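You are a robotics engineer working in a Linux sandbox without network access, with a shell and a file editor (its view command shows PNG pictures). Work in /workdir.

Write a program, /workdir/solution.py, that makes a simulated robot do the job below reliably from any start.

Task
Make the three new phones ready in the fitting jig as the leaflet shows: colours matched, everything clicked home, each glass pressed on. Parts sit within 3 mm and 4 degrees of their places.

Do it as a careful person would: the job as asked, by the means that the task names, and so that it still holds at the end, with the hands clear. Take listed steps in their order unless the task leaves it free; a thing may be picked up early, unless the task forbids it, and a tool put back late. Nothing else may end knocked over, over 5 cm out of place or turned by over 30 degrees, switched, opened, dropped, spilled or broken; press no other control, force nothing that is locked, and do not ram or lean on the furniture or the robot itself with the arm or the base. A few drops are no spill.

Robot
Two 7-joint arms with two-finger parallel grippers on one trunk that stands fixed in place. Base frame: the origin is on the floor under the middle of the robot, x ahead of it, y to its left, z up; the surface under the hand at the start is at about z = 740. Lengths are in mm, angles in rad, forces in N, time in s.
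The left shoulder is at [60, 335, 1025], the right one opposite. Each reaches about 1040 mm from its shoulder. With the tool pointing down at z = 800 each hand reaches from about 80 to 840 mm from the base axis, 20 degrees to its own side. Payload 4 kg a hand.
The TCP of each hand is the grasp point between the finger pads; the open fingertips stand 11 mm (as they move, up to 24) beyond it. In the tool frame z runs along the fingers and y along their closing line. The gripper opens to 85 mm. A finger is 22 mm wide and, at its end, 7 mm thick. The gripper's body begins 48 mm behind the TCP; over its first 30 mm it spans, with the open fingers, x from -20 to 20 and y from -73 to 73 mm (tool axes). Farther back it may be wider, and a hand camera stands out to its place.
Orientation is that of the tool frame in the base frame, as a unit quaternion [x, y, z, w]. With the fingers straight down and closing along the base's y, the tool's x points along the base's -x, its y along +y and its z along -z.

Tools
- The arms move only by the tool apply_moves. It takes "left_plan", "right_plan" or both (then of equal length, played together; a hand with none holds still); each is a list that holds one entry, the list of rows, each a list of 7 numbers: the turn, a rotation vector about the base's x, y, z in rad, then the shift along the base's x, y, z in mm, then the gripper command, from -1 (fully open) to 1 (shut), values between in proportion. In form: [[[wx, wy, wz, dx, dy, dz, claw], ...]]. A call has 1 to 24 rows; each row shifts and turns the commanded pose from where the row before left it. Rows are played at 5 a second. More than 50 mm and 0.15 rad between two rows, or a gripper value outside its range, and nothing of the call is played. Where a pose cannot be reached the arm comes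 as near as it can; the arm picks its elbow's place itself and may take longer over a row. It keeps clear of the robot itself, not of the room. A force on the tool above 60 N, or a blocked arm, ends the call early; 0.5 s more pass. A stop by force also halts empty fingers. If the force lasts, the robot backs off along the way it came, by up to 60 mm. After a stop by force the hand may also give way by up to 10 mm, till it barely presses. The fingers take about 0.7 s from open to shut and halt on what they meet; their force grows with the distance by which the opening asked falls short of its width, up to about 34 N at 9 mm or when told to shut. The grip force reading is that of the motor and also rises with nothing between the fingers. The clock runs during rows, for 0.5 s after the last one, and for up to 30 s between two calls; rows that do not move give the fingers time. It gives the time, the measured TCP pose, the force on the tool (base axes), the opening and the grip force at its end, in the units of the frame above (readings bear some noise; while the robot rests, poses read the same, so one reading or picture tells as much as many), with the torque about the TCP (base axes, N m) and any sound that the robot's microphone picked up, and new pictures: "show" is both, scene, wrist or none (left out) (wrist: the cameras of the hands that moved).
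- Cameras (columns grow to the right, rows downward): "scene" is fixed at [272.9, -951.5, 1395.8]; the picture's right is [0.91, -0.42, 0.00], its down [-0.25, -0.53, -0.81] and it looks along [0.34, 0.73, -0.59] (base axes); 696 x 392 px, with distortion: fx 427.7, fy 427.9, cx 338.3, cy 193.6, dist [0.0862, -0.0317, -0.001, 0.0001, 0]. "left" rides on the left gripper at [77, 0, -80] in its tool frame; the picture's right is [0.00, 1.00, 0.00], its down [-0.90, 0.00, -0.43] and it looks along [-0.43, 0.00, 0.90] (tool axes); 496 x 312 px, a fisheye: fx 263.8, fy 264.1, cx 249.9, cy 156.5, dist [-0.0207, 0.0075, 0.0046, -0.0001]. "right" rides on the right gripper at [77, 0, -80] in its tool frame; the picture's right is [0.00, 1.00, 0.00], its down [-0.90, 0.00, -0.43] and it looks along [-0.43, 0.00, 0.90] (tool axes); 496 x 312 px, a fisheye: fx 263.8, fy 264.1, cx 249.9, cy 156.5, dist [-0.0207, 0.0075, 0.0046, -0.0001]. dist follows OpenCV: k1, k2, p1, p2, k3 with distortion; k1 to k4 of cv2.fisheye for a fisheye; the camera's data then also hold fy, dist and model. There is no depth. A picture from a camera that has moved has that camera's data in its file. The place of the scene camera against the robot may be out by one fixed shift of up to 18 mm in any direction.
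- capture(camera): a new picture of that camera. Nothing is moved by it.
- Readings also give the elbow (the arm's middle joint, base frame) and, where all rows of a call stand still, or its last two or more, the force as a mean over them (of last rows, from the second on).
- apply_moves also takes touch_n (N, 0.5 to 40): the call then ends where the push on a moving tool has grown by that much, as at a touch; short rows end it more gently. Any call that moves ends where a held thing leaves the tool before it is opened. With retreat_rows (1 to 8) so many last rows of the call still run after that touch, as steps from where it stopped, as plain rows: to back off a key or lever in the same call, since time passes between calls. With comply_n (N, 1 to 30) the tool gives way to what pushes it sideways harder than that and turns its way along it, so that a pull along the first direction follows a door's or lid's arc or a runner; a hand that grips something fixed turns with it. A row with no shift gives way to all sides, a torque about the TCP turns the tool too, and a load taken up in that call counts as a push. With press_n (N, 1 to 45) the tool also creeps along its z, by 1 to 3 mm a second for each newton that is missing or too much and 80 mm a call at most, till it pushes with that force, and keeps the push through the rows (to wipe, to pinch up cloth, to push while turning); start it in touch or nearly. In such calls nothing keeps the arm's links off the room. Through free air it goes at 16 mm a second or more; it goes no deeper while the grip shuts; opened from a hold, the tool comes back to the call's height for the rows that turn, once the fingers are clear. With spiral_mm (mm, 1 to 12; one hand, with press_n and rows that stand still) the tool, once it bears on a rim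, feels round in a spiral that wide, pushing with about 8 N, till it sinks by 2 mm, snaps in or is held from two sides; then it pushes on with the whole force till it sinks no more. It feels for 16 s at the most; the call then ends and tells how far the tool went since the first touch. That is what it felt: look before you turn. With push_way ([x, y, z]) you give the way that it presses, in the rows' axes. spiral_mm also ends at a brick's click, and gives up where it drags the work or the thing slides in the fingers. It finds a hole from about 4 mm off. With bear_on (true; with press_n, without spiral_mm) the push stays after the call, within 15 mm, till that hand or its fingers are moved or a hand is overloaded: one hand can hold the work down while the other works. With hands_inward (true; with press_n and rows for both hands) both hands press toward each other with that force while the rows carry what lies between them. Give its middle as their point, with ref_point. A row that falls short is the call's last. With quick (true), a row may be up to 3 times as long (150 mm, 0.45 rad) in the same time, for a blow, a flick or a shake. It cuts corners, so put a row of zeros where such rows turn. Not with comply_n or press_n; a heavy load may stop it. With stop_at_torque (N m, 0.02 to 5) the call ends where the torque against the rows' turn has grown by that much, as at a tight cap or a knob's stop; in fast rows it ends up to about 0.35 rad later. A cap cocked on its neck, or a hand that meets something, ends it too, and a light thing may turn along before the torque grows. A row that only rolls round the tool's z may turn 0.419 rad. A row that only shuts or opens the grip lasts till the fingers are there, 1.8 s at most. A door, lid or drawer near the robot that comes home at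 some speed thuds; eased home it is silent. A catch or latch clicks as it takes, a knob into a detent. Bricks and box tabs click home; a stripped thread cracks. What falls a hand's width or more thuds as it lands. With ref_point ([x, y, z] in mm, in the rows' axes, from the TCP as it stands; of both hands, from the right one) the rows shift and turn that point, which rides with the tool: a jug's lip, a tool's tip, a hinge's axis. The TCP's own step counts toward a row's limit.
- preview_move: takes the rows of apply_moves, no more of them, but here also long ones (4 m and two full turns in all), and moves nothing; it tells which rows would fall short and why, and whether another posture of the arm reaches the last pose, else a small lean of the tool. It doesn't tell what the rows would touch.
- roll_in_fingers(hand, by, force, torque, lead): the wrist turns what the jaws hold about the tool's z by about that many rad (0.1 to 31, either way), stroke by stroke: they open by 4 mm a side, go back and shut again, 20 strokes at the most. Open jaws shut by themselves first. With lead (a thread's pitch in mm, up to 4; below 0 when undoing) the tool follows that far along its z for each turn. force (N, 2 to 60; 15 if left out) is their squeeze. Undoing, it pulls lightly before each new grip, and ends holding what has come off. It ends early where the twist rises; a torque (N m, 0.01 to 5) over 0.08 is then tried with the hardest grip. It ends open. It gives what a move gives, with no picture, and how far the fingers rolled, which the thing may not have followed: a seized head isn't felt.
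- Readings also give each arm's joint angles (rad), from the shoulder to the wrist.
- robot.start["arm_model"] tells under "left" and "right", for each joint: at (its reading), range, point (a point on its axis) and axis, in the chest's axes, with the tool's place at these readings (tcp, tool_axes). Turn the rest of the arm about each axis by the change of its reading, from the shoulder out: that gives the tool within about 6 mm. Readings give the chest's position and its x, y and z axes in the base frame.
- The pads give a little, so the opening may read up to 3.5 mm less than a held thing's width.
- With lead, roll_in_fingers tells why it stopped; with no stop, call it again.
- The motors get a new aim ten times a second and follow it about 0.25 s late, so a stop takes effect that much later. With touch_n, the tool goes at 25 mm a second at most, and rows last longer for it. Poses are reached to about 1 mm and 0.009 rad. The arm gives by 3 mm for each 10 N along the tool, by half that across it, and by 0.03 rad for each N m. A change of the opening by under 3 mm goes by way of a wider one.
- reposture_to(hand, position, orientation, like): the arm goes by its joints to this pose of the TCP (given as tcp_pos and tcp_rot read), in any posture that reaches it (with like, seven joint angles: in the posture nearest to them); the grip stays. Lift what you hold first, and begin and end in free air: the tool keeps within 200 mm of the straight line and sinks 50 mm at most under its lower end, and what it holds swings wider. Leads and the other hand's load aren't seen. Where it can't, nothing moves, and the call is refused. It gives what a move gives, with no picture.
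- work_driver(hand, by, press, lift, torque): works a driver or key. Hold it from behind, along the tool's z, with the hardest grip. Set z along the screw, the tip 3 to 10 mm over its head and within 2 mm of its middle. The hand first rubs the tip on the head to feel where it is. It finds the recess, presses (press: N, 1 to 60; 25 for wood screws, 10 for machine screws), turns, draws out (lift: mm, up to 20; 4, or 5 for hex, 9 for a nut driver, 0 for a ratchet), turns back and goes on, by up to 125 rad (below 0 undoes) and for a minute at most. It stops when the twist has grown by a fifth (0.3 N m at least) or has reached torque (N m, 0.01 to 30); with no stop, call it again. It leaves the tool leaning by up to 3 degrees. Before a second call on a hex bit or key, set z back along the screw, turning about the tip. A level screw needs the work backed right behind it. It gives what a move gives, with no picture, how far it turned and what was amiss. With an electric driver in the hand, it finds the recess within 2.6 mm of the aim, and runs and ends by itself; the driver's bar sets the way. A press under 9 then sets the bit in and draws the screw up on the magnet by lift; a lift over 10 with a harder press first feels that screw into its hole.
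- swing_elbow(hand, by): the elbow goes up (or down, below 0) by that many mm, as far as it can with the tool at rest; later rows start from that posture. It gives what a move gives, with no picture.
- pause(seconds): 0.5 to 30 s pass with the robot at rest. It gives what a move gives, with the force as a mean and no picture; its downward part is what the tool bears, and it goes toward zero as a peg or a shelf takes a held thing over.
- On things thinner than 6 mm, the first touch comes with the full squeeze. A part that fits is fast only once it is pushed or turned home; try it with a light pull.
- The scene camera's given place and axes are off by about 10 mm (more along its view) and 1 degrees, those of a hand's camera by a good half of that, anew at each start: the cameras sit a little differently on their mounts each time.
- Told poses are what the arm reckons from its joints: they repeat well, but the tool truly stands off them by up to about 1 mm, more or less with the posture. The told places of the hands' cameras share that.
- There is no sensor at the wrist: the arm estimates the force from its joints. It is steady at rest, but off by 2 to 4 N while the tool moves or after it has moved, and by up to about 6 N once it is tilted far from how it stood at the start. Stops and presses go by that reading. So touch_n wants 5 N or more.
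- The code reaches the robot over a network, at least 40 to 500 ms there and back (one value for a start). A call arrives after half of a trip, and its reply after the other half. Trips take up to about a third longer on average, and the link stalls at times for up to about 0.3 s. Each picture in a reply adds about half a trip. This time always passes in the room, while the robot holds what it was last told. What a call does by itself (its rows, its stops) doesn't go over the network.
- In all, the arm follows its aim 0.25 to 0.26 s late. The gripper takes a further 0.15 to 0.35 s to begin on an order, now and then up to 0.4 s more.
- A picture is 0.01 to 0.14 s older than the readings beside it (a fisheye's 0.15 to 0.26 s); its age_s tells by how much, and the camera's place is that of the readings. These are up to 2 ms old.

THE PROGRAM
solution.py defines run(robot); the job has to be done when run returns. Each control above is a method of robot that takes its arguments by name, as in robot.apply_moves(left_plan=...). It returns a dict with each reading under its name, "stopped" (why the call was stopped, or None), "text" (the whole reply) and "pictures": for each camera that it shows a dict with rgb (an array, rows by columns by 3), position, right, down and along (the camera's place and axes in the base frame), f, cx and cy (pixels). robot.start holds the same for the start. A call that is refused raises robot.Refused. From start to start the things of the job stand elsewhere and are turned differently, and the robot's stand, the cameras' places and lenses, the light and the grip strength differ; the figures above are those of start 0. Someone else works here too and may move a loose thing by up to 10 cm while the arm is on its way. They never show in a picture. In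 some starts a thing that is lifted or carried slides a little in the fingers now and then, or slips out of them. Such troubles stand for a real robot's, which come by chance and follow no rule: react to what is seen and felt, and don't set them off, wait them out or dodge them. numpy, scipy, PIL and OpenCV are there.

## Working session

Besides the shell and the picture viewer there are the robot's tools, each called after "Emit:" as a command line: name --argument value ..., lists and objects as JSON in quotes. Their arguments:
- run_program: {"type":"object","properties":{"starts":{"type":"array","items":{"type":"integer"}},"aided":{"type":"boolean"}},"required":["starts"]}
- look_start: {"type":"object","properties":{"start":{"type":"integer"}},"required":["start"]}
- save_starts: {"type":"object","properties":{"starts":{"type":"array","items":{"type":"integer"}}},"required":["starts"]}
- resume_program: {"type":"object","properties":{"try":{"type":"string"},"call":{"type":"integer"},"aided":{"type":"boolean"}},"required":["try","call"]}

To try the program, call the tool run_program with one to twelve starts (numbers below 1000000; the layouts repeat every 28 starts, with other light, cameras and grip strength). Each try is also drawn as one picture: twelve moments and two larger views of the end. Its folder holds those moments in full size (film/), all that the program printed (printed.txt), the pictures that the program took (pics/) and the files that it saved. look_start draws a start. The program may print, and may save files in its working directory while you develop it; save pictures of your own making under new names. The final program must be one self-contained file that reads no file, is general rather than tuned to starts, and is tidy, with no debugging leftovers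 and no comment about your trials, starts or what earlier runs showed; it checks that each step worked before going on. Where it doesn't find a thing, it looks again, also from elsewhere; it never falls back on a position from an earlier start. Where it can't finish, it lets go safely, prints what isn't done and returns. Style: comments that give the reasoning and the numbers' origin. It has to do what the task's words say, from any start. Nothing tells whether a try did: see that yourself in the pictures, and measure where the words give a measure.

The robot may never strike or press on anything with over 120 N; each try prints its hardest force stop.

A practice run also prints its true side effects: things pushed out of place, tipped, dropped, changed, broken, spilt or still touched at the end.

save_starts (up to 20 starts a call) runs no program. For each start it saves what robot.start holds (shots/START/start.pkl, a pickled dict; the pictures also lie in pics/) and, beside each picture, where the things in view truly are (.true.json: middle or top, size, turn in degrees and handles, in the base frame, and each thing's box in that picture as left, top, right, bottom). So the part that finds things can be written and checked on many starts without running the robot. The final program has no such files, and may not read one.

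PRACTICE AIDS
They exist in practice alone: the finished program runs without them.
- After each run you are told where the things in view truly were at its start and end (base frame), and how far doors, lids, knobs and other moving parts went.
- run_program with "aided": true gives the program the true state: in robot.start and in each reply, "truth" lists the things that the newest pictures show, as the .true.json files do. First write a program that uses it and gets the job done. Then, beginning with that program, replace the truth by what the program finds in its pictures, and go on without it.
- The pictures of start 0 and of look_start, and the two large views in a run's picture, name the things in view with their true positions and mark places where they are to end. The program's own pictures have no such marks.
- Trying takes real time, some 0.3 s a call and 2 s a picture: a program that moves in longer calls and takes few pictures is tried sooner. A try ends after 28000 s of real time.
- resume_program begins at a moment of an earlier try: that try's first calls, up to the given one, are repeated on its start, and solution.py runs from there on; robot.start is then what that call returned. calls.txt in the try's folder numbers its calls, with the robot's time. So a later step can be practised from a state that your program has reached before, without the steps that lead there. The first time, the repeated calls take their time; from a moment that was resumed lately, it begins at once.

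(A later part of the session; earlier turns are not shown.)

```bash
cd /workdir; cat src/i_straps.py src/j_job.py; cat x/dev.py x/trace.py
```

```text
# ---------------------------------------------------------------- the straps
# The straps lie anywhere, also in the cases and on the jig, and their buttons may be tipped
# over. So each button is first stood in the strap holder behind its bay, strap away from the
# jig. That clears the way, and leaves a short move to the eyelet for the leaflet's last step.

BUTTON_WIDTH = 2 * BUTTON_RADIUS
BITE = 3.5                             # the grip's middle: this far under the top, and inside the tips
CORD_ROOT = np.array([(x, y, -3.0) for x in (8, 12) for y in (-3.5, 3.5)])
# A hole takes a pin from about 1 mm off. The pads centre a button across them, not along them.
HOPS = [(0, 0), (-1.8, 0), (1.8, 0), (0, 1.8), (0, -1.8), (-3.4, 0), (3.4, 0), *product((-2, 2), repeat=2), (0, 0)]
STRAP_ASIDE = 0.9                      # within this of straight ahead, a strap misses the jig and the next hole


def button_grips(button):
    """All ways to grip a button's top, as poses of the tool in its frame, and their costs."""
    level = np.cross(button.R[:, 2], Z) @ button.R     # the closing line that is level comes first
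    spins = np.arctan2(-level[0], level[1]) + np.arange(24) * np.pi / 12
    spin, pitch, along = np.array(list(product(spins, np.arange(-14, 15) * 0.13, (-6.5, -4, 0, 4, 6.5)))).T
    axes = turn(spin[:, None] * Z) @ turn(pitch[:, None] * Y) @ DOWN
    tip = tip_reach(BUTTON_WIDTH)
    grips = Pose((BUTTON_HALF - BITE) * Z - axes[..., 0] * along[:, None] - axes[..., 2] * (tip - BITE), axes)
    x, y, z = ((CORD_ROOT - grips.p[:, None]) @ axes).transpose(2, 0, 1)
    on_cord = np.minimum(np.minimum(FINGER_HALF + 3 - abs(x), tip + 3 - z), abs(y) - 5).max(1).clip(0)
    lowest = grips.p[:, 2] + tip * axes[:, 2, 2] - FINGER_HALF * abs(axes[:, 2, 0])
    keep = lowest > 2.5 - BUTTON_HALF  # the fingers stay over whatever the button is set on
    return grips[keep], (0.5 * on_cord ** 2 + 0.5 * (along / 6.5) ** 2)[keep]


def stances(headings, tilts):
    """A button's axes for all these ways of its strap and of leaning; with heading and lean."""
    leans = [tilt * heading(k * np.pi / 4) for tilt in tilts for k in range(8 if tilt else 1)]
    way, lean = map(np.array, zip(*product(headings, leans)))
    return turn(lean) @ turn(way[:, None] * Z), way, np.linalg.norm(lean, axis=1)


def pinned(mouth, axes, tilt):
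    """Poses of a button with its pin in a hole; leaning, its rim keeps it a little higher."""
    return Pose(mouth + (BUTTON_RADIUS * np.sin(tilt) - 4)[:, None] * Z + (BUTTON_HALF + 4) * axes[..., 2], axes)


def in_holder(room, hand, colour):
    """Poses for a button in the holder, and their costs. A pin 0.3 askew still goes in."""
    axes, way, tilt = stances(wrap(np.arange(24) * np.pi / 12), (0, 0.14, 0.3))
    # With its strap the wrong way it takes a second go to turn it.
    cost = np.where(abs(way) < STRAP_ASIDE - 0.2, (way / 0.6) ** 2, 6) + (tilt / 0.14) ** 2
    return pinned(room.hole(hand, colour), axes, tilt), cost


def in_eyelet(room, hand, colour):
    axes, way, tilt = stances(np.arange(-4, 5) * np.pi / 12, (0, 0.06))
    return pinned(room.eyelet(hand, colour) + Z, axes, tilt), (way / 0.6) ** 2 + (tilt / 0.04) ** 2


def on_table(spot):
    """Poses for a button on the table: as upright as may be, else with its top toward the robot."""
    axes, way, tilt = stances(wrap(np.arange(24) * np.pi / 12), (0, 0.4, 0.75, 1.1, np.pi / 2))
    height = BUTTON_HALF * np.cos(tilt) + np.maximum(PIN * np.cos(tilt), BUTTON_RADIUS * np.sin(tilt))
    return Pose(spot + height[:, None] * Z, axes), 4 * tilt ** 2 + 2 * axes[:, 0, 2] + 0.1 * abs(way)


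def plan_button(room, colour, goals_for):
    """The best Hold for taking a button to one of goals_for(hand), and that goal; or None."""
    strap = room.straps[colour]
    boxes, sweep = room.obstacles(but=strap), hand_sweep(BUTTON_WIDTH + SLACK, BUTTON_WIDTH)
    grips, grip_cost = button_grips(strap.pose)
    best, plan = np.inf, None

    def burden(hand, tools, most):
        lean = np.arccos(np.clip(-tools.R[..., 2, 2], -1, 1))
        return np.where(lean < most, (lean / 0.4) ** 2, np.inf) + hand.strain(tools)

    def blocked(hand, tool):
        return crowding(tool.place(sweep), boxes) + (np.inf if hand.leaflet_gap(tool, 30.0) < 5 else 0)

    for hand in room.hands:
        tools = strap.pose @ grips
        taking = grip_cost + burden(hand, tools, 0.55) + 0.5 * (hand is not room.hand)
        for k in np.flatnonzero(taking < np.inf):
            taking[k] += blocked(hand, tools[k])
        kept = np.argsort(taking)[:min(300, (taking < np.inf).sum())]
        goals, goal_cost = goals_for(hand)
        ends = goals[None] @ grips[kept, None]
        total = taking[kept, None] + goal_cost + burden(hand, ends, 0.75)
        for k, g in zip(*np.unravel_index(np.argsort(total, axis=None)[:3000], total.shape)):
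            if total[k, g] >= best:
                break
            cost = total[k, g] + blocked(hand, ends[k, g])
            if cost < best:
                best, plan = cost, (Hold(hand, tools[kept[k]], grips[kept[k]], strap, BUTTON_WIDTH), goals[g])
    return plan


def button_hints(room, colour):
    """Places to look for a button, from the likeliest to a new survey of the table."""
    strap = room.straps[colour]
    if strap.pose is not None:
        yield strap.pose.p
        hand = room.hand
        hand.travel(hand.view_pose(strap.pose.p, 270, 0.35), CARRY)
        yield from (thickest for thickest, _ in room.strap_patches(hand.look(), colour, strap.pose.p, (170, 170))[:2])
        room.look_round()
    patches = [thickest for thickest, _ in room.strap_patches(room.survey, colour, *FIELD)]
    # In or on the case of its own colour, a strap hardly shows in the survey.
    cases = [thing.pose.p for thing in room.loose if thing.part.feature == colour]
    yield from patches[:1] + cases + patches[1:4]
    room.look_round()
    yield from (thickest for thickest, _ in room.strap_patches(room.survey, colour, *FIELD)[:3])


def views_round(hand, point):
    """Three close pictures, far enough apart to tell height and lean."""
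    hand.set_opening(OPEN)
    views = []
    for back, aside in ((0.35, 0.45), (0.35, -0.45), (0.05, 0.0)):
        hand.travel(hand.view_pose(np.array([*point[:2], TABLE + 12]), 145, back, aside), 800 if views else CARRY)
        views.append(hand.look())
    return views


def locate_button(room, colour):
    """Find a strap's button and its cord in close pictures."""
    strap = room.straps[colour]
    for near in button_hints(room, colour):
        for _ in range(2):
            views = views_round(room.hand_near(near), near)
            avoid = [place for name, place in room.blanks if name == strap.name]
            for case in [thing for thing in room.loose if thing.part.feature == colour]:
                if flat_distance(case.pose.p, near) < 130:
                    find_again(room, case, views[2])
                avoid += [way.place(Case.EYELET - 2 * Z) for way in (case.pose, case.pose.reversed())]
            pose, score = find_button(views, colour, near, 75, avoid + [room.eyelet(room.hand, colour) - 5 * Z])
            if score < 0.33:
                break
            if flat_distance(pose.p, near) < 40:
                strap.pose = pose
                patches = room.strap_patches(Survey(views), colour, pose.p, (100, 100))
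                strap.cord = np.concatenate([pose.p[None], *(points for _, points in patches[:2])])
                return
            near = pose.p              # at the pictures' edge: look at it squarely
    raise Setback(f"the {strap.name} was not found")


def take_button(room, hold):
    """Grip a button and lift it just clear."""
    hand, strap = room.use(hold.hand), hold.thing
    hand.set_opening(BUTTON_WIDTH + SLACK)
    hand.travel(hold.tool.raised(18), CARRY)
    # A last look from just above shows whether it has been moved.
    scorer = ButtonView(hand.look(), strap.colour)
    score = polish_button([scorer], strap.pose.p, strap.pose.R[:, 2])[0]
    if scorer.blob(strap.pose.p[None])[0][0] and score < 0.2:
        raise Setback(f"the {strap.name} has moved")
    hand.move(hold.tool.raised(14))
    if hand.descend(hold.tool, touch=6, step=2.0) > 2.5:
        raise Setback(f"the fingers met something over the {strap.name}")
    hand.set_opening(0.0)
    if not hold.firm:
        raise Setback(f"the fingers missed the {strap.name}")
    hand.load = hold
    hand.lift(14)


def carry_button(hold, goal):
    """High enough for the 75 mm strap to hang free; then down beyond the goal and back to it,
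    so that the strap is drawn out behind the button and not under its pin."""
    hand, tool = hold.hand, goal @ hold.grip
    beyond = tool.shifted(45 * heading(goal.yaw) + 30 * Z)
    hand.travel(hand.leaning_out(beyond), TABLE + 135)
    hand.move(tool.raised(20), 12.0)


def set_button(hold, goal, push=0.0):
    """Lower the pin into its hole, and push it home.

    If it lands on the rim, 6 mm too high, it hops on from spot to spot; rubbing round for the
    hole would drag the light holder along.
    """
    hand, tool = hold.hand, goal @ hold.grip
    hand.home_in(tool.raised(10))
    for hop in HOPS:
        spot = tool.shifted(turn(Z * hand.yaw) @ [*hop, 0])
        if any(hop):
            hand.move(spot.raised(hand.aim.p[2] + 2.5 - spot.p[2]))
        if hand.descend(spot.raised(-2), touch=5, step=1.0) < 5.5:
            break
    if push:
        hand.press(push)
    let_go(hold)


def lay_button_aside(room, hold, goal):
    carry_button(hold, goal)
    hold.hand.descend((goal @ hold.grip).raised(-1), touch=5)
    let_go(hold)


def is_parked(room, colour):
    """Whether a button stands in its hole with its strap clear of the jig's bays and eyelets."""
    strap = room.straps[colour]
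    return (flat_distance(strap.pose.place(-11 * Z), room.hole(room.hand, colour)) < 8 and strap.pose.tilt < 0.4
            and abs(strap.pose.yaw) < STRAP_ASIDE + 0.5
            and (room.hand.jig.local(strap.cord)[:, 0] < 82).sum() < 4)


def hole_is_free(room, colour):
    hole = room.hole(room.hand, colour)
    return all(flat_distance(strap.cord, hole).min() > 18 for strap in room.straps.values() if strap.colour != colour)


def park_strap(room, colour):
    """Stand a button in the holder. It takes a stop on the table if it lies flat, if it is out
    of one hand's reach, or if another strap covers its hole; then False says to come back."""
    for _ in range(4):
        locate_button(room, colour)
        if is_parked(room, colour):
            return True
        free = hole_is_free(room, colour)
        plan = plan_button(room, colour, lambda hand: in_holder(room, hand, colour)) if free else None
        if plan:
            take_button(room, plan[0])
            carry_button(*plan)
            set_button(*plan)
            continue
        strap = room.straps[colour]
        spot = room.free_spot(room.hole(room.hand, colour) * [0, 1, 1] + 440 * X, 50, 50, but=strap)
        plan = plan_button(room, colour, lambda hand: on_table(spot))
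        if plan is None:
            raise Setback(f"the {strap.name} cannot be gripped where it lies")
        take_button(room, plan[0])
        lay_button_aside(room, *plan)
        strap.cord = strap.pose.place([[x, 0, 0] for x in range(0, 80, 10)])
        if not free:
            return False
    raise Setback(f"the {colour} strap would not stand in the holder")


def is_pinned(room, colour):
    """Whether a button stands in its case's eyelet."""
    pose, eyelet = room.straps[colour].pose, room.eyelet(room.hand, colour)
    return flat_distance(pose.place(-11 * Z), eyelet) < 3.5 and pose.p[2] < eyelet[2] + BUTTON_HALF + 5


def pin_strap(room, colour):
    """One try at pinning a strap's button into its case's eyelet."""
    strap = room.straps[colour]
    locate_button(room, colour)
    if not is_pinned(room, colour):
        plan = plan_button(room, colour, lambda hand: in_eyelet(room, hand, colour))
        if plan is None:
            park_strap(room, colour)
            raise Setback(f"the {strap.name} had to be set upright first")
        hold, goal = plan
        take_button(room, hold)
        if flat_distance(strap.pose.p, goal.p) > 90:
            carry_button(hold, goal)
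        else:
            hold.hand.travel((goal @ hold.grip).raised(20), (goal @ hold.grip).p[2] + 20)
        hold.hand.listen()
        set_button(hold, goal, push=13.0)              # it snaps at about 5 N
        strap.clicked = hold.hand.has_heard("snap")
        locate_button(room, colour)
    if is_pinned(room, colour) and not strap.clicked:
        room.hand.listen()
        push_on(room.hand, room.eyelet(room.hand, colour) + [4, 0, 2 * BUTTON_HALF + 1], 0.0, 15.0)
        strap.clicked = room.hand.has_heard("snap")
    if not (is_pinned(room, colour) and strap.clicked):
        raise Setback(f"the {strap.name} did not click home")


# ---------------------------------------------------------------- the job

def recover(room):
    """After a setback: rise, lay down what is still held, and note where it is."""
    hand = room.hand
    hold = hand.load
    if hold is None:
        if hand.opening < 60:
            hand.set_opening(min(max(hand.width, hand.opening) + 8, OPEN))
        hand.lift(30)
    elif not hold.firm:
        let_go(hold)
        pose = hold.thing.pose
        hold.thing.pose = Pose.level(*pose.p[:2], TABLE, pose.yaw)
    else:
        hand.lift(20)
        if isinstance(hold.thing, Loose):
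            put_aside(room, hold)
        else:
            spot = room.free_spot(hand.aim.p, 50, 50, but=hold.thing)
            pose = hand.aim @ hold.grip.inverse()
            lay_button_aside(room, hold, Pose(spot + 11 * Z, pose.R))


def persist(room, tries, step, *arguments):
    """Try a step till it works. Gives its result, or None when it is given up."""
    setbacks = (Setback, room.hand.robot.Refused)
    for _ in range(tries):
        try:
            return step(room, *arguments) is not False
        except setbacks as why:
            print(f"Setback: {why}.")
        for _ in range(3):
            try:
                recover(room)
                break
            except setbacks as why:
                print(f"Setback while letting go: {why}.")
    return None


def clear_straps(room):
    """Stand all buttons in the holder: first those whose hole is free, and of those the nearest."""
    waiting = list(COLOURS)
    for _ in range(8):
        if waiting:
            colour = min(waiting, key=lambda colour: (
                not hole_is_free(room, colour), flat_distance(room.straps[colour].cord, room.hole(room.hand, colour)).min()))
            if persist(room, 5, park_strap, colour) is not False:
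                waiting.remove(colour)


def assemble(room, undone):
    """The leaflet's steps in their order, each for all three bays."""
    layers = [[Case(colour) for colour in COLOURS], [Phone()] * 3, [Bumper()] * 3, [Glass()] * 3]
    for part in layers[0] + [layer[0] for layer in layers[1:]]:
        room.search(part)
    room.note_straps()
    clear_straps(room)
    for level, layer in enumerate(layers):
        for colour, part in zip(COLOURS, layer):
            if len(room.seated[colour]) == level and persist(room, 8, fit_part, part, colour):
                undone.remove((colour, part.name))
    for colour in COLOURS:
        if room.seated[colour] and persist(room, 6, pin_strap, colour):
            undone.remove((colour, "strap"))


def run(robot):
    room = Room(robot)
    undone = [(colour, name) for colour in COLOURS for name in (f"{colour} case", "phone", "bumper", "glass", "strap")]
    if persist(room, 3, Room.learn):
        assemble(room, undone)
    persist(room, 3, Room.withdraw)
    for colour, name in undone:
        print(f"Not done: the {name} in the {colour} bay.")
    if not undone:
        print("All three phones are ready.")
import pickle, time as _t
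np.set_printoptions(precision=1,suppress=True,linewidth=170)
import builtins as _b
_LOG=open('log.txt','w',buffering=1)
def print(*a,**k): _b.print(*a,file=_LOG,**k)
TAG=['']; NSHOT=[0]; TRUTH={}
_look=Hand.look
def _dev_look(self):
    r=self.robot.capture(camera=self.side); p=r['pictures'][self.side]
    v=View(p,self); v.truth=r.get('truth'); v.n=NSHOT[0]
    import sys as _s
    f=_s._getframe(1); names=[]
    while f and len(names)<4: names.append(f.f_code.co_name); f=f.f_back
    pickle.dump(dict(pic=p,side=self.side,truth=v.truth,tag=TAG[0],by=names,reading={k:x for k,x in self.reading.items() if k not in('pictures','text','arm_model')},
        mount=self.mount,white=self.white,jig=None if self.jig is None else (self.jig.p,self.jig.R)),open(f'p{NSHOT[0]:03d}.pkl','wb'))
    NSHOT[0]+=1
    return v
Hand.look=_dev_look
_play=Hand.play
_STD=('time','tcp_pos','tcp_rot','wrist_force','mean force','torque','gripper_width','grasp_force','joint angles','elbow','joints allow','chest ')
NCALL=[0]
def _dev_play(self,rows,**o):
    s=_play(self,rows,**o)
    ex=[x[:200] for x in self.reading['text'].split('\n') if x and not any(k in x.split(':')[0] for k in _STD)]
    ex=[('TOUCH' if 'force on the tool changed' in e and 'touch_n' in o else e) for e in ex]
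    if ex: print('      >>',self.side[0],'t',self.reading['time'],self.pose.p,ex)
    return s
Hand.play=_dev_play
def st(h,tag=''):
    e=h.aim.inverse()@h.pose
    print(tag,h.side[0],'t',h.reading['time'],h.pose.p,'err',h.pose.p-h.aim.p,Rotation.from_matrix(e.R).as_rotvec()*1000,'F',h.reading[h.side+'_wrist_force'],'w',h.width,'g',h.reading[h.side+'_grasp_force'],'q',np.round(h.reading[h.side+'_joint angles'],1),'yaw %.2f'%h.yaw)
import functools as _f, traceback as _tb
LAST={'truth':[]}
_l2=Hand.look
def _look2(self):
    v=_l2(self); LAST['truth']=v.truth or []; LAST['n']=v.n; return v
Hand.look=_look2
_N={'phone':'compact phone','bumper':'front bumper','glass':'screen glass'}
def _tr(name,p):
    n=_N.get(name,'strap button' if 'strap' in name else 'compact case')
    T=[t for t in LAST['truth'] if t['name']==n]
    if not T: return ''
    t=min(T,key=lambda t:np.linalg.norm(np.array(t['centre'])-p))
    return f"| true-est {np.array(t['centre'])-p} yaw {t['yaw']+90:.0f} tilt {t['tilt']}"
def _ps(p): return f"{p.p} y{np.degrees(p.yaw):.1f} t{np.degrees(p.tilt):.1f}"
def _thing(t):
    if isinstance(t,Loose): return f"{t.part.name} {_ps(t.pose)} "+_tr(t.part.name,t.pose.place([7.5*isinstance(t.part,Case),0,t.part.size[2]/2]))
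    return f"{t.colour} {_ps(t.pose)} "+_tr('strap',t.pose.place([0,0,-3]))
def _lean(p): return int(np.degrees(angle_between(p.R[:,2],-Z)))
def _wrap(name,after=None,before=None):
    f=globals()[name]
    @_f.wraps(f)
    def g(*a,**k):
        if before: print(before(*a,**k))
        r=f(*a,**k)
        if after:
            s=after(r,*a,**k)
            if s: print('  ',s)
        return r
    globals()[name]=g
_wrap('fit_part',before=lambda room,part,c:f"== {part.name} -> {c} t={room.hand.reading['time']} pic {NSHOT[0]}")
_wrap('park_strap',before=lambda room,c:f"== park {c} t={room.hand.reading['time']} pic {NSHOT[0]}")
_wrap('pin_strap',before=lambda room,c:f"== pin {c} t={room.hand.reading['time']} pic {NSHOT[0]}")
_wrap('find_again',lambda r,room,t,v:f"p{v.n} find {r} {_thing(t)}")
_wrap('take_part',lambda h,room,t,g:h and f"took {h.hand.side} w{h.hand.width} pitch {_lean(h.grip)} tool yaw {np.degrees(h.hand.yaw):.0f} {_thing(t)}")
_wrap('find_button',lambda r,V,c,near,*a:f"p{V[0].n} button score {r[1]:.2f} near {near[:2]} "+('' if r[0] is None else _ps(r[0])+_tr('strap',r[0].place([0,0,-3]))))
_wrap('plan_button',lambda r,room,c,g:'no plan' if r is None else f"plan {r[0].hand.side} pick {_lean(r[0].tool)} put {_lean(r[1]@r[0].grip)} goal {_ps(r[1])}")
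_wrap('take_button',lambda r,room,h:f"took w{h.hand.width}")
_wrap('lower_part',lambda tool,h,goal:f"touch err {h.hand.pose.p-tool.p} rot {Rotation.from_matrix(h.hand.pose.R@tool.R.T).as_rotvec()*1000} F {h.hand.reading[h.hand.side+'_wrist_force']}")
_wrap('let_go',before=lambda h:f"   release {_ps(h.hand.pose@h.grip.inverse())} F {h.hand.reading[h.hand.side+'_wrist_force']} w{h.hand.width} heard {h.hand.heard!r}")
_wrap('lies_at',lambda r,hand,t,g:f"p{LAST['n']} lies {None if r is None else np.round(r,1)} {_thing(t)}")
_wrap('push_on',lambda r,hand,p,o,f:f"pushed {p} heard {hand.heard!r}")
_ih=Part.in_hand
def _in_hand(self,e,v):
    p=_ih(self,e,v)
    if p is None: print(f'   p{v.n} in hand None')
    else:
        d=e.inverse()@p; print(f'   p{v.n} in hand',d.p,Rotation.from_matrix(d.R).as_rotvec()*1000,_tr(self.name,p.place([7.5*isinstance(self,Case),0,self.size[2]/2])))
    return p
Part.in_hand=_in_hand
_persist=persist
def persist(room,tries,step,*a):
    def guarded(*b):
        try: return step(*b)
        except (Setback,room.hand.robot.Refused): raise
        except Exception: print('CRASH',_tb.format_exc()); raise Setback('crash')
    return _persist(room,tries,guarded,*a)
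_run=run
_T0=_t.time()
def run(robot):
    try: _run(robot)
    except BaseException: print(_tb.format_exc()); raise
    print('END t',robot.pause(seconds=0.5)['time'],'pics',NSHOT[0],'wall',int(_t.time()-_T0),'cpu',int(_t.process_time()))
```

```bash
cd /workdir; cat x/load.py x/tr.py build.py; ls runs; ls shots | head -40
```

```text
import glob,pickle,os,sys,time
exec(''.join(open(f).read() for f in sorted(glob.glob('/workdir/src/[a-z]_*.py'))))
np.set_printoptions(precision=1,suppress=True,linewidth=170)
class _R: pass
def load(d,only=None):
    D=[pickle.load(open(f,'rb')) for f in sorted(glob.glob(d+'/p[0-9]*.pkl'))]
    H={};V=[]
    for n,x in enumerate(D):
        s=x['side']
        if s not in H:
            r=_R(); r.start=x['reading']; h=H[s]=Hand(r,s)
            last=[y for y in D if y['side']==s][-1]
            h.mount,h.white=last['mount'],last['white']; h.jig=last['jig'] and Pose(*last['jig'])
            if h.jig: h.leaflet=Pose.level(h.jig.p[0]+195,h.jig.p[1],TABLE)
        H[s].reading=x['reading']; v=View(x['pic'],H[s]); v.tag=x['tag']; v.truth=x['truth'] or []; v.by=x['by']; v.n=n; v.time=x['reading']['time']; V.append(v)
    return H,V
RUNS=sorted(glob.glob('/workdir/runs/01[23]_start*'))
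def bgr(v,gain=1.0): return np.clip(v.picture['rgb'][:,:,::-1]*(gain*140/v.hand.white[::-1]),0,255).astype(np.uint8).copy()
def tile(ims,cols,out='/workdir/v/m.png'):
    h=max(i.shape[0] for i in ims); w=max(i.shape[1] for i in ims); rows=(len(ims)+cols-1)//cols
    M=np.zeros((rows*h,cols*w,3),np.uint8)
    for k,i in enumerate(ims):
        if i.ndim==2: i=cv2.cvtColor(i.astype(np.uint8),cv2.COLOR_GRAY2BGR)
        M[k//cols*h:k//cols*h+i.shape[0],k%cols*w:k%cols*w+i.shape[1]]=i
    cv2.imwrite(out,M)
def crop(v,p,half=40,scale=3,pts=(),gain=1.0,text=None):
    c=v.project(np.array(p,float)); im=bgr(v,gain)
    M=np.array([[-scale,0,scale*(half+c[0])],[0,-scale,scale*(half+c[1])]],float)
    n=int(2*half*scale); o=cv2.warpAffine(im,M,(n,n),flags=cv2.INTER_CUBIC)
    for P,col in pts:
        uv=P if P.shape[-1]==2 else v.project(P)
        for u in uv@M[:,:2].T+M[:,2]: cv2.circle(o,(int(u[0]*8),int(u[1]*8)),6,col,-1,cv2.LINE_AA,3)
    if text: cv2.putText(o,text,(2,12),0,0.42,(0,255,255),1)
    return o
def mosaic(V,step=1.5,z=745):
    G=level_grid([590,-60,z],310,640,step); best=np.full(G.shape[:2],1e9); out=np.zeros(G.shape,np.uint8)
    for v in V:
        uv=v.project(G); d=np.linalg.norm(G-v.camera.p,axis=-1); d[sample(v.clear,uv)<0.99]=1e9
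        m=d<best; out[m]=sample(bgr(v),uv)[m]; best=np.minimum(best,d)
    return out[::-1,::-1].copy()
def room_of(H,V):
    room=Room.__new__(Room); room.hands=[H['left'],H['right']]; room.hand=H['left']
    room.stands,room.loose,room.blanks=[],[],[]; room.straps={c:Strap(c) for c in COLOURS}; room.seated={c:[] for c in COLOURS}
    cal=[v for v in V if v.tag=='cal']; sv=[v for v in V if v.tag=='survey']
    room.survey=Survey(sv); room.bays=dict(zip(COLOURS,BAYS)); room.holder=find_holder(cal); l=find_leaflet(cal+sv,room.holder)
    for h in room.hands: h.leaflet=h.jig@l
    return room
import pickle,sys,glob,numpy as np
d,a,b=sys.argv[1],int(sys.argv[2]),int(sys.argv[3]); c=np.array(eval(sys.argv[4])); r=float(sys.argv[5]) if len(sys.argv)>5 else 45
for n in range(a,b+1):
    x=pickle.load(open(f'{d}/p{n:03d}.pkl','rb'))
    print(n,x['by'][2] if len(x['by'])>2 else '',x['reading']['time'],' | '.join(f"{t['name'].split()[-1]} {[int(v) for v in t['centre']]} y{t['yaw']:.0f} t{t['tilt']} z{t.get('foot_top_z')}" for t in x['truth'] or [] if np.linalg.norm(np.array(t['centre'][:2])-c)<r))
import sys,glob
src=''.join(open(f).read() for f in sorted(glob.glob('/workdir/src/[a-z]_*.py')))
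for extra in sys.argv[1:]: src+='\n\n'+open(extra).read()
open('/workdir/solution.py','w').write(src.rstrip('\n')+'\n')
002_start1
003_start0
004_start0
005_start2
006_start2
007_start2
008_start2
009_start2
010_start2
011_start2
012_start28
013_start29
013_start31
013_start32
013_start34
013_start36
013_start38
013_start43
013_start45
013_start46
013_start47
014_start35
014_start36
015_start35
015_start36
016_start28
016_start29
016_start30
016_start35
016_start36
016_start37
017_start34
017_start35
0
1
10
11
12
13
14
15
16
17
18
19
2
3
4
5
6
7
8
9
```

View /workdir/start0/pics/000_scene.png

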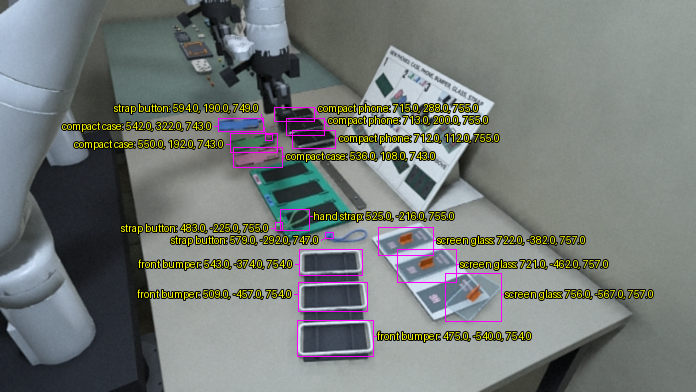

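```bash
cd /workdir; cat x/exp_tug.py; cat runs/017_start35/log.txt | tail -80; ls runs/017_start35 | head -80; ls v
```

```text
def _F(h): return np.array(h.reading[h.side+'_wrist_force'])
def _truth(h,c):
    v=h.look()
    print('      truth p%d'%v.n,' | '.join(f"{t['name'].split()[-1]} {[int(x) for x in t['centre']]} y{t['yaw']:.0f} t{t['tilt']} z{t.get('foot_top_z')}" for t in v.truth or [] if flat_distance(t['centre'],c)<45))
_so=Hand.set_opening
def _set_opening(self,o):
    w=_so(self,o)
    if o<60 and self.pose.p[2]<790:
        print('   opening',o,'->',w,'g',self.reading[self.side+'_grasp_force'],'F',_F(self),'T',self.reading[self.side+'_torque'],'pose',self.pose.p,'aim',self.aim.p,self.pose.R[:,2]*57)
        if o==56: _truth(self,self.pose.p)
    return w
Hand.set_opening=_set_opening
def tug(h,tag):
    z0=h.pose.p[2]; out=[]
    for k in range(45):
        h.play([[0,0,0,0,0,0.8],REST])
        out.append(f"{h.pose.p[2]-z0:.1f}:{_F(h)[2]:.1f}")
        if h.pose.p[2]>z0+5: break
    print('   tug',tag,' '.join(out)); h.resync()
def seat(room,part,colour,forces):
    thing=min([t for t in room.loose if t.part.name==part.name],key=lambda t:t.pose.p[0]+abs(t.pose.p[1]))
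    hold=take_part(room,thing,lambda hand: room.bay(hand,colour,part)); hand=hold.hand; goal=room.bay(hand,colour,part)
    tool=goal@hold.grip
    hand.travel(tool.raised(70),CARRY); _truth(hand,goal.p)
    hand.home_in(tool.raised(8)); hand.descend(tool.raised(-2),touch=5,step=1.2)
    print('   touch',hand.pose.p-tool.p)
    for f in forces:
        hand.press(f,rows=10); print('   pressed',f,hand.pose.p-tool.p,_F(hand),hand.width); 
        tug(hand,f"{part.name} {f}"); _truth(hand,goal.p)
        hand.home_in(tool.raised(5)); hand.descend(tool.raised(-2),touch=5,step=1.2)
    hand.press(part.push); let_go(hold); _truth(hand,goal.p)
    room.loose.remove(thing); room.seated[colour].append(part)
    return hand,goal
def assemble(room,undone):
    for part in [Case('pink'),Case('blue'),Phone(),Bumper(),Glass()]: room.search(part)
    persist(room,2,fit_part,Case('pink'),'pink')
    persist(room,3,fit_part,Case('blue'),'blue')
    seat(room,Phone(),'blue',[20]); seat(room,Bumper(),'blue',[16])
    hand,goal=seat(room,Glass(),'blue',[10,25,45])
    for pt,f in (([0,29.3,2.2],8),([0,29.3,2.2],20),([61.8,0,2.2],20),([61.8,29,2.2],20)):
        print('   on rim',pt,f); push_on(hand,goal.place(pt),0.0,f); _truth(hand,goal.p)
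      truth p31 case [534, 357, 744] y-79 t0 z[740.0, 747.0]
   took left w62.2 pitch 0 tool yaw 11 blue case [526.6 356.4 740. ] y10.9 t0.0 | true-est [ 0.1 -0.8  0.5] yaw 11 tilt 0
   p32 in hand [-0.3 -0.1  1.4] [  0.  -10.5   6.5] | true-est [ 0.5  0.  -1.2] yaw 1 tilt 0
      >> l t 166.3 [546.2 -64.7 772.5] ['TOUCH']
   touch err [ 0.3 -0.1  1.9] rot [-4.   3.5  1.9] F [0.0, 0.4, -0.5]
   release [572.6 -64.9 752.5] y0.4 t0.1 F [-3.4, 1.9, 8.4] w62.2 heard ''
   p33 lies [2.5 0. ] blue case [574.9 -65.  752. ] y0.4 t0.0 | true-est [-2.4 -0.  -0.5] yaw 0 tilt 0
   p34 find True phone [709.2 181.9 751. ] y-1.3 t0.0 | true-est [-0.1 -0.9 -0.1] yaw -2 tilt 0
   opening 0.0 -> 57.0 g 23.9 F [ 1.1 -0.6  0. ] T [0.29, 0.07, 0.06] pose [708.8 181.6 771.6] aim [708.7 181.8 771.8] [ -0.1  -0.3 -57. ]
   took left w57.0 pitch 0 tool yaw -1 phone [708.7 181.8 751. ] y-1.3 t0.0 | true-est [ 0.3 -0.8 -0.1] yaw -2 tilt 0
      truth p36 case [580, -65, 755] y-90 t0 z[752.0, 759.0] | phone [572, -65, 822] y-90 t0 z[818.0, 827.0]
      >> l t 193.3 [573.2 -65.  781.4] ['TOUCH']
   touch [ 0.8 -0.2  7.1]
      >> l t 196.0 [573.2 -64.9 779.8] ['heard: snap']
   pressed 20 [ 0.8 -0.1  5.5] [-5.3  4.2 17.7] 57.0
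   tug phone 20 0.0:17.7 0.0:16.9 0.0:15.2 0.0:13.6 0.0:13.6 0.0:12.3 0.1:10.9 0.1:9.6 0.1:8.2 0.1:8.1 0.1:6.7 0.1:5.2 0.1:3.8 0.2:2.5 0.2:3.0 0.2:0.8 0.5:-1.0 1.3:-1.3 2.0:-1.0 3.4:-1.4 3.8:-1.0 4.5:-1.3 5.5:-1.3
      truth p37 case [580, -66, 761] y-90 t0 z[757.0, 764.0] | phone [573, -66, 763] y-90 t0 z[759.0, 767.0]
      >> l t 224.7 [572.2 -64.5 780.2] ['TOUCH']
   release [572.8 -64.8 758.9] y0.1 t0.3 F [-4.5, 5.9, 19.7] w57.0 heard 'heard: snap'
      truth p38 case [580, -65, 755] y-90 t0 z[752.0, 759.0] | phone [573, -65, 758] y-90 t0 z[754.0, 762.0]
   p39 find True bumper [ 396.3 -215.2  751. ] y20.5 t0.0 | true-est [-1.3  0.2  0.5] yaw 20 tilt 0
   opening 56.0 -> 62.2 g 23.2 F [ 2.1 -1.   2.2] T [0.15, 0.34, -0.03] pose [ 395.7 -215.3  770.3] aim [ 396.2 -215.2  769.7] [  0.1  -0.1 -57. ]
      truth p41 bumper [396, -216, 754] y-70 t0 z[751.0, 756.0]
   took left w62.2 pitch 0 tool yaw 21 bumper [ 396.2 -215.2  751. ] y20.5 t0.0 | true-est [-0.2 -0.8  0.5] yaw 20 tilt 0
      truth p42 case [580, -65, 755] y-90 t0 z[752.0, 759.0] | bumper [573, -66, 832] y-90 t0 z[829.0, 834.0] | phone [573, -65, 758] y-90 t0 z[754.0, 762.0]
   touch [ 0.4 -0.   0.9]
      >> l t 255.5 [572.8 -64.9 777.7] ['heard: snap']
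   pressed 16 [ 0.4 -0.1  0. ] [-4.8  5.1 15.8] 62.2
   tug bumper 16 0.0:14.6 0.0:13.3 0.0:11.9 0.1:10.4 0.1:10.3 0.1:8.6 0.1:7.0 0.1:5.6 0.1:5.5 0.1:4.7 0.2:3.0 0.2:2.7 0.2:1.0 0.2:0.4 1.2:-1.4 1.8:-1.9 2.6:-2.5 3.6:-3.0 4.2:-2.7 5.3:-2.1
      truth p43 case [580, -65, 760] y-90 t0 z[757.0, 764.0] | bumper [572, -65, 767] y-90 t0 z[764.0, 769.0] | phone [572, -65, 763] y-90 t0 z[758.0, 767.0]
   release [572.7 -64.9 758.9] y0.1 t0.0 F [-3.8, 3.7, 16.0] w61.4 heard 'heard: snapheard: snap'
      truth p44 case [580, -65, 755] y-90 t0 z[752.0, 759.0] | bumper [573, -65, 762] y-90 t0 z[759.0, 764.0] | phone [573, -65, 758] y-90 t0 z[754.0, 762.0]
   p45 find True glass [ 719.6 -281.3  747.7] y179.3 t0.0 | true-est [ 0.4  1.3 -0.2] yaw -1 tilt 0
   opening 0.0 -> 1.9 g 18.2 F [-1.   1.1  0.5] T [-0.24, -0.08, -0.16] pose [ 720.3 -281.3  777. ] aim [ 719.8 -281.3  776.8] [  0.2   0.2 -57. ]
   took right w1.9 pitch 0 tool yaw -181 glass [ 719.8 -281.3  748.9] y179.4 t0.0 | true-est [ 0.2  1.3 -1.4] yaw -1 tilt 0
      truth p47 glass [573, -65, 839] y90 t0 z[830.0, 849.0] | case [580, -65, 755] y-90 t0 z[752.0, 759.0] | bumper [573, -65, 762] y-90 t0 z[759.0, 764.0] | phone [573, -65, 758] y-90 t0 z[754.0, 762.0]
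      >> r t 321.4 [572.4 -64.9 791.2] ['TOUCH']
   touch [0.2 0.8 1.5]
   pressed 10 [0.3 1.1 1.4] [-4.5 -0.2  9.1] 1.9
   tug glass 10 0.0:7.8 0.0:7.9 0.0:5.9 0.0:4.2 0.1:2.8 0.1:2.9 0.1:1.0 1.1:-0.3 2.4:-0.6 2.2:-0.5 3.3:-0.9 4.3:-1.1 5.5:-0.7
      truth p48 glass [572, -65, 777] y90 t0 z[767.0, 786.0] | case [580, -66, 755] y-90 t0 z[752.0, 759.0] | bumper [573, -66, 762] y-90 t0 z[759.0, 764.0] | phone [573, -66, 758] y-90 t0 z[754.0, 762.0]
      >> r t 342.5 [572.3 -65.8 791.3] ['TOUCH']
   pressed 25 [1.2 1.1 0.6] [-7.5 -3.2 24.9] 1.9
      >> r t 346.3 [573.7 -64.3 790. ] ['heard: pop']
   tug glass 25 -0.3:23.1 -0.3:21.0 -0.3:20.9 -0.3:19.2 -0.3:17.6 -0.3:16.0 -0.3:14.6 -0.3:14.4 -0.3:12.6 -0.2:11.0 -0.2:9.7 -0.2:7.7 -0.2:7.9 -0.2:6.5 -0.2:4.7 -0.1:3.2 -0.1:3.2 -0.1:2.4 0.3:1.5 1.0:0.1 1.1:-0.1 2.0:-0.7 3.1:-0.7 4.2:-1.1 5.1:-1.2
      truth p49 glass [572, -65, 777] y90 t1 z[767.0, 786.0] | case [579, -65, 755] y-90 t0 z[752.0, 759.0] | bumper [571, -65, 763] y-90 t0 z[760.0, 765.0] | phone [571, -65, 758] y-90 t0 z[754.0, 762.0]
   pressed 45 [ 2.8  1.6 -3.2] [-10.5  -6.5  44.6] 1.9
   tug glass 45 0.0:43.0 -0.1:41.9 -0.2:42.2 0.1:40.9 0.1:39.1 0.1:37.1 0.1:36.2 0.1:36.1 0.1:34.1 0.1:33.0 0.1:30.8 0.1:29.2 0.1:29.3 0.1:27.5 0.1:26.1 0.1:24.1 0.1:24.2 0.1:22.7 0.2:20.9 0.2:19.3 0.2:17.8 0.2:17.6 0.2:16.1 0.2:14.5 0.3:12.8 0.3:11.0 0.3:11.0 0.3:9.5 0.3:7.8 0.4:6.3 0.5:6.3 0.5:5.0 0.5:3.6 0.6:1.8 0.8:1.4 0.9:1.3 2.1:-0.7 3.1:-0.8 3.0:-0.5 3.9:-0.6 5.0:-0.6 6.0:-0.1
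      truth p50 glass [571, -65, 777] y91 t1 z[767.0, 787.0] | case [578, -65, 755] y-90 t0 z[752.0, 759.0] | bumper [571, -65, 763] y-90 t0 z[760.0, 765.0] | phone [571, -65, 758] y-90 t0 z[754.0, 762.0]
   release [574.  -64.6 759.1] y-0.2 t0.4 F [-5.5, -1.6, 16.3] w1.9 heard 'heard: pop'
   opening 16.0 -> 15.5 g 0.0 F [-1.2  0.8  1.1] T [-0.17, -0.24, -0.22] pose [574.2 -64.7 787.8] aim [572.2 -65.7 787.7] [  0.3   0.3 -57. ]
      truth p51 glass [573, -64, 771] y90 t0 z[762.0, 781.0] | case [580, -65, 755] y-90 t0 z[752.0, 759.0] | bumper [572, -65, 763] y-90 t0 z[760.0, 765.0] | phone [573, -65, 758] y-90 t0 z[754.0, 762.0]
   on rim [0, 29.3, 2.2] 8
   pushed [572.2 -36.4 764. ] heard 'heard: pop'
      truth p52 glass [573, -64, 771] y90 t0 z[762.0, 781.0] | case [580, -65, 755] y-90 t0 z[752.0, 759.0] | bumper [573, -65, 763] y-90 t0 z[760.0, 765.0] | phone [573, -65, 758] y-90 t0 z[754.0, 762.0]
   on rim [0, 29.3, 2.2] 20
   pushed [572.2 -36.4 764. ] heard 'heard: pop'
      truth p53 glass [572, -64, 771] y90 t0 z[762.0, 781.0] | case [579, -65, 755] y-90 t0 z[752.0, 759.0] | bumper [571, -64, 763] y-90 t0 z[760.0, 765.0] | phone [571, -65, 758] y-90 t0 z[754.0, 762.0]
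   on rim [61.8, 0, 2.2] 20
   pushed [634.  -65.7 764. ] heard 'heard: pop'
      truth p54 glass [571, -65, 771] y90 t0 z[762.0, 781.0] | case [578, -65, 755] y-90 t0 z[752.0, 759.0] | bumper [571, -65, 763] y-90 t0 z[760.0, 765.0] | phone [571, -65, 758] y-90 t0 z[754.0, 762.0]
   on rim [61.8, 29, 2.2] 20
   pushed [634.  -36.7 764. ] heard 'heard: pop'
      truth p55 glass [572, -64, 771] y90 t0 z[762.0, 781.0] | case [579, -65, 755] y-90 t0 z[752.0, 759.0] | bumper [572, -65, 763] y-90 t0 z[760.0, 765.0] | phone [572, -65, 758] y-90 t0 z[754.0, 762.0]
Not done: the pink case in the pink bay.
Not done: the phone in the pink bay.
Not done: the bumper in the pink bay.
Not done: the glass in the pink bay.
Not done: the strap in the pink bay.
Not done: the blue case in the blue bay.
Not done: the phone in the blue bay.
Not done: the bumper in the blue bay.
Not done: the glass in the blue bay.
Not done: the strap in the blue bay.
Not done: the green case in the green bay.
Not done: the phone in the green bay.
Not done: the bumper in the green bay.
Not done: the glass in the green bay.
Not done: the strap in the green bay.
END t 472.2 pics 56 wall 789 cpu 43
calls.txt
film
film.png
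log.txt
p000.pkl
p001.pkl
p002.pkl
p003.pkl
p004.pkl
p005.pkl
p006.pkl
p007.pkl
p008.pkl
p009.pkl
p010.pkl
p011.pkl
p012.pkl
p013.pkl
p014.pkl
p015.pkl
p016.pkl
p017.pkl
p018.pkl
p019.pkl
p020.pkl
p021.pkl
p022.pkl
p023.pkl
p024.pkl
p025.pkl
p026.pkl
p027.pkl
p028.pkl
p029.pkl
p030.pkl
p031.pkl
p032.pkl
p033.pkl
p034.pkl
p035.pkl
p036.pkl
p037.pkl
p038.pkl
p039.pkl
p040.pkl
p041.pkl
p042.pkl
p043.pkl
p044.pkl
p045.pkl
p046.pkl
p047.pkl
p048.pkl
p049.pkl
p050.pkl
p051.pkl
p052.pkl
p053.pkl
p054.pkl
p055.pkl
pics
printed.txt
solution.py
a.png
b.png
c.png
d.png
m.png
ph26.png
ph27.png
```

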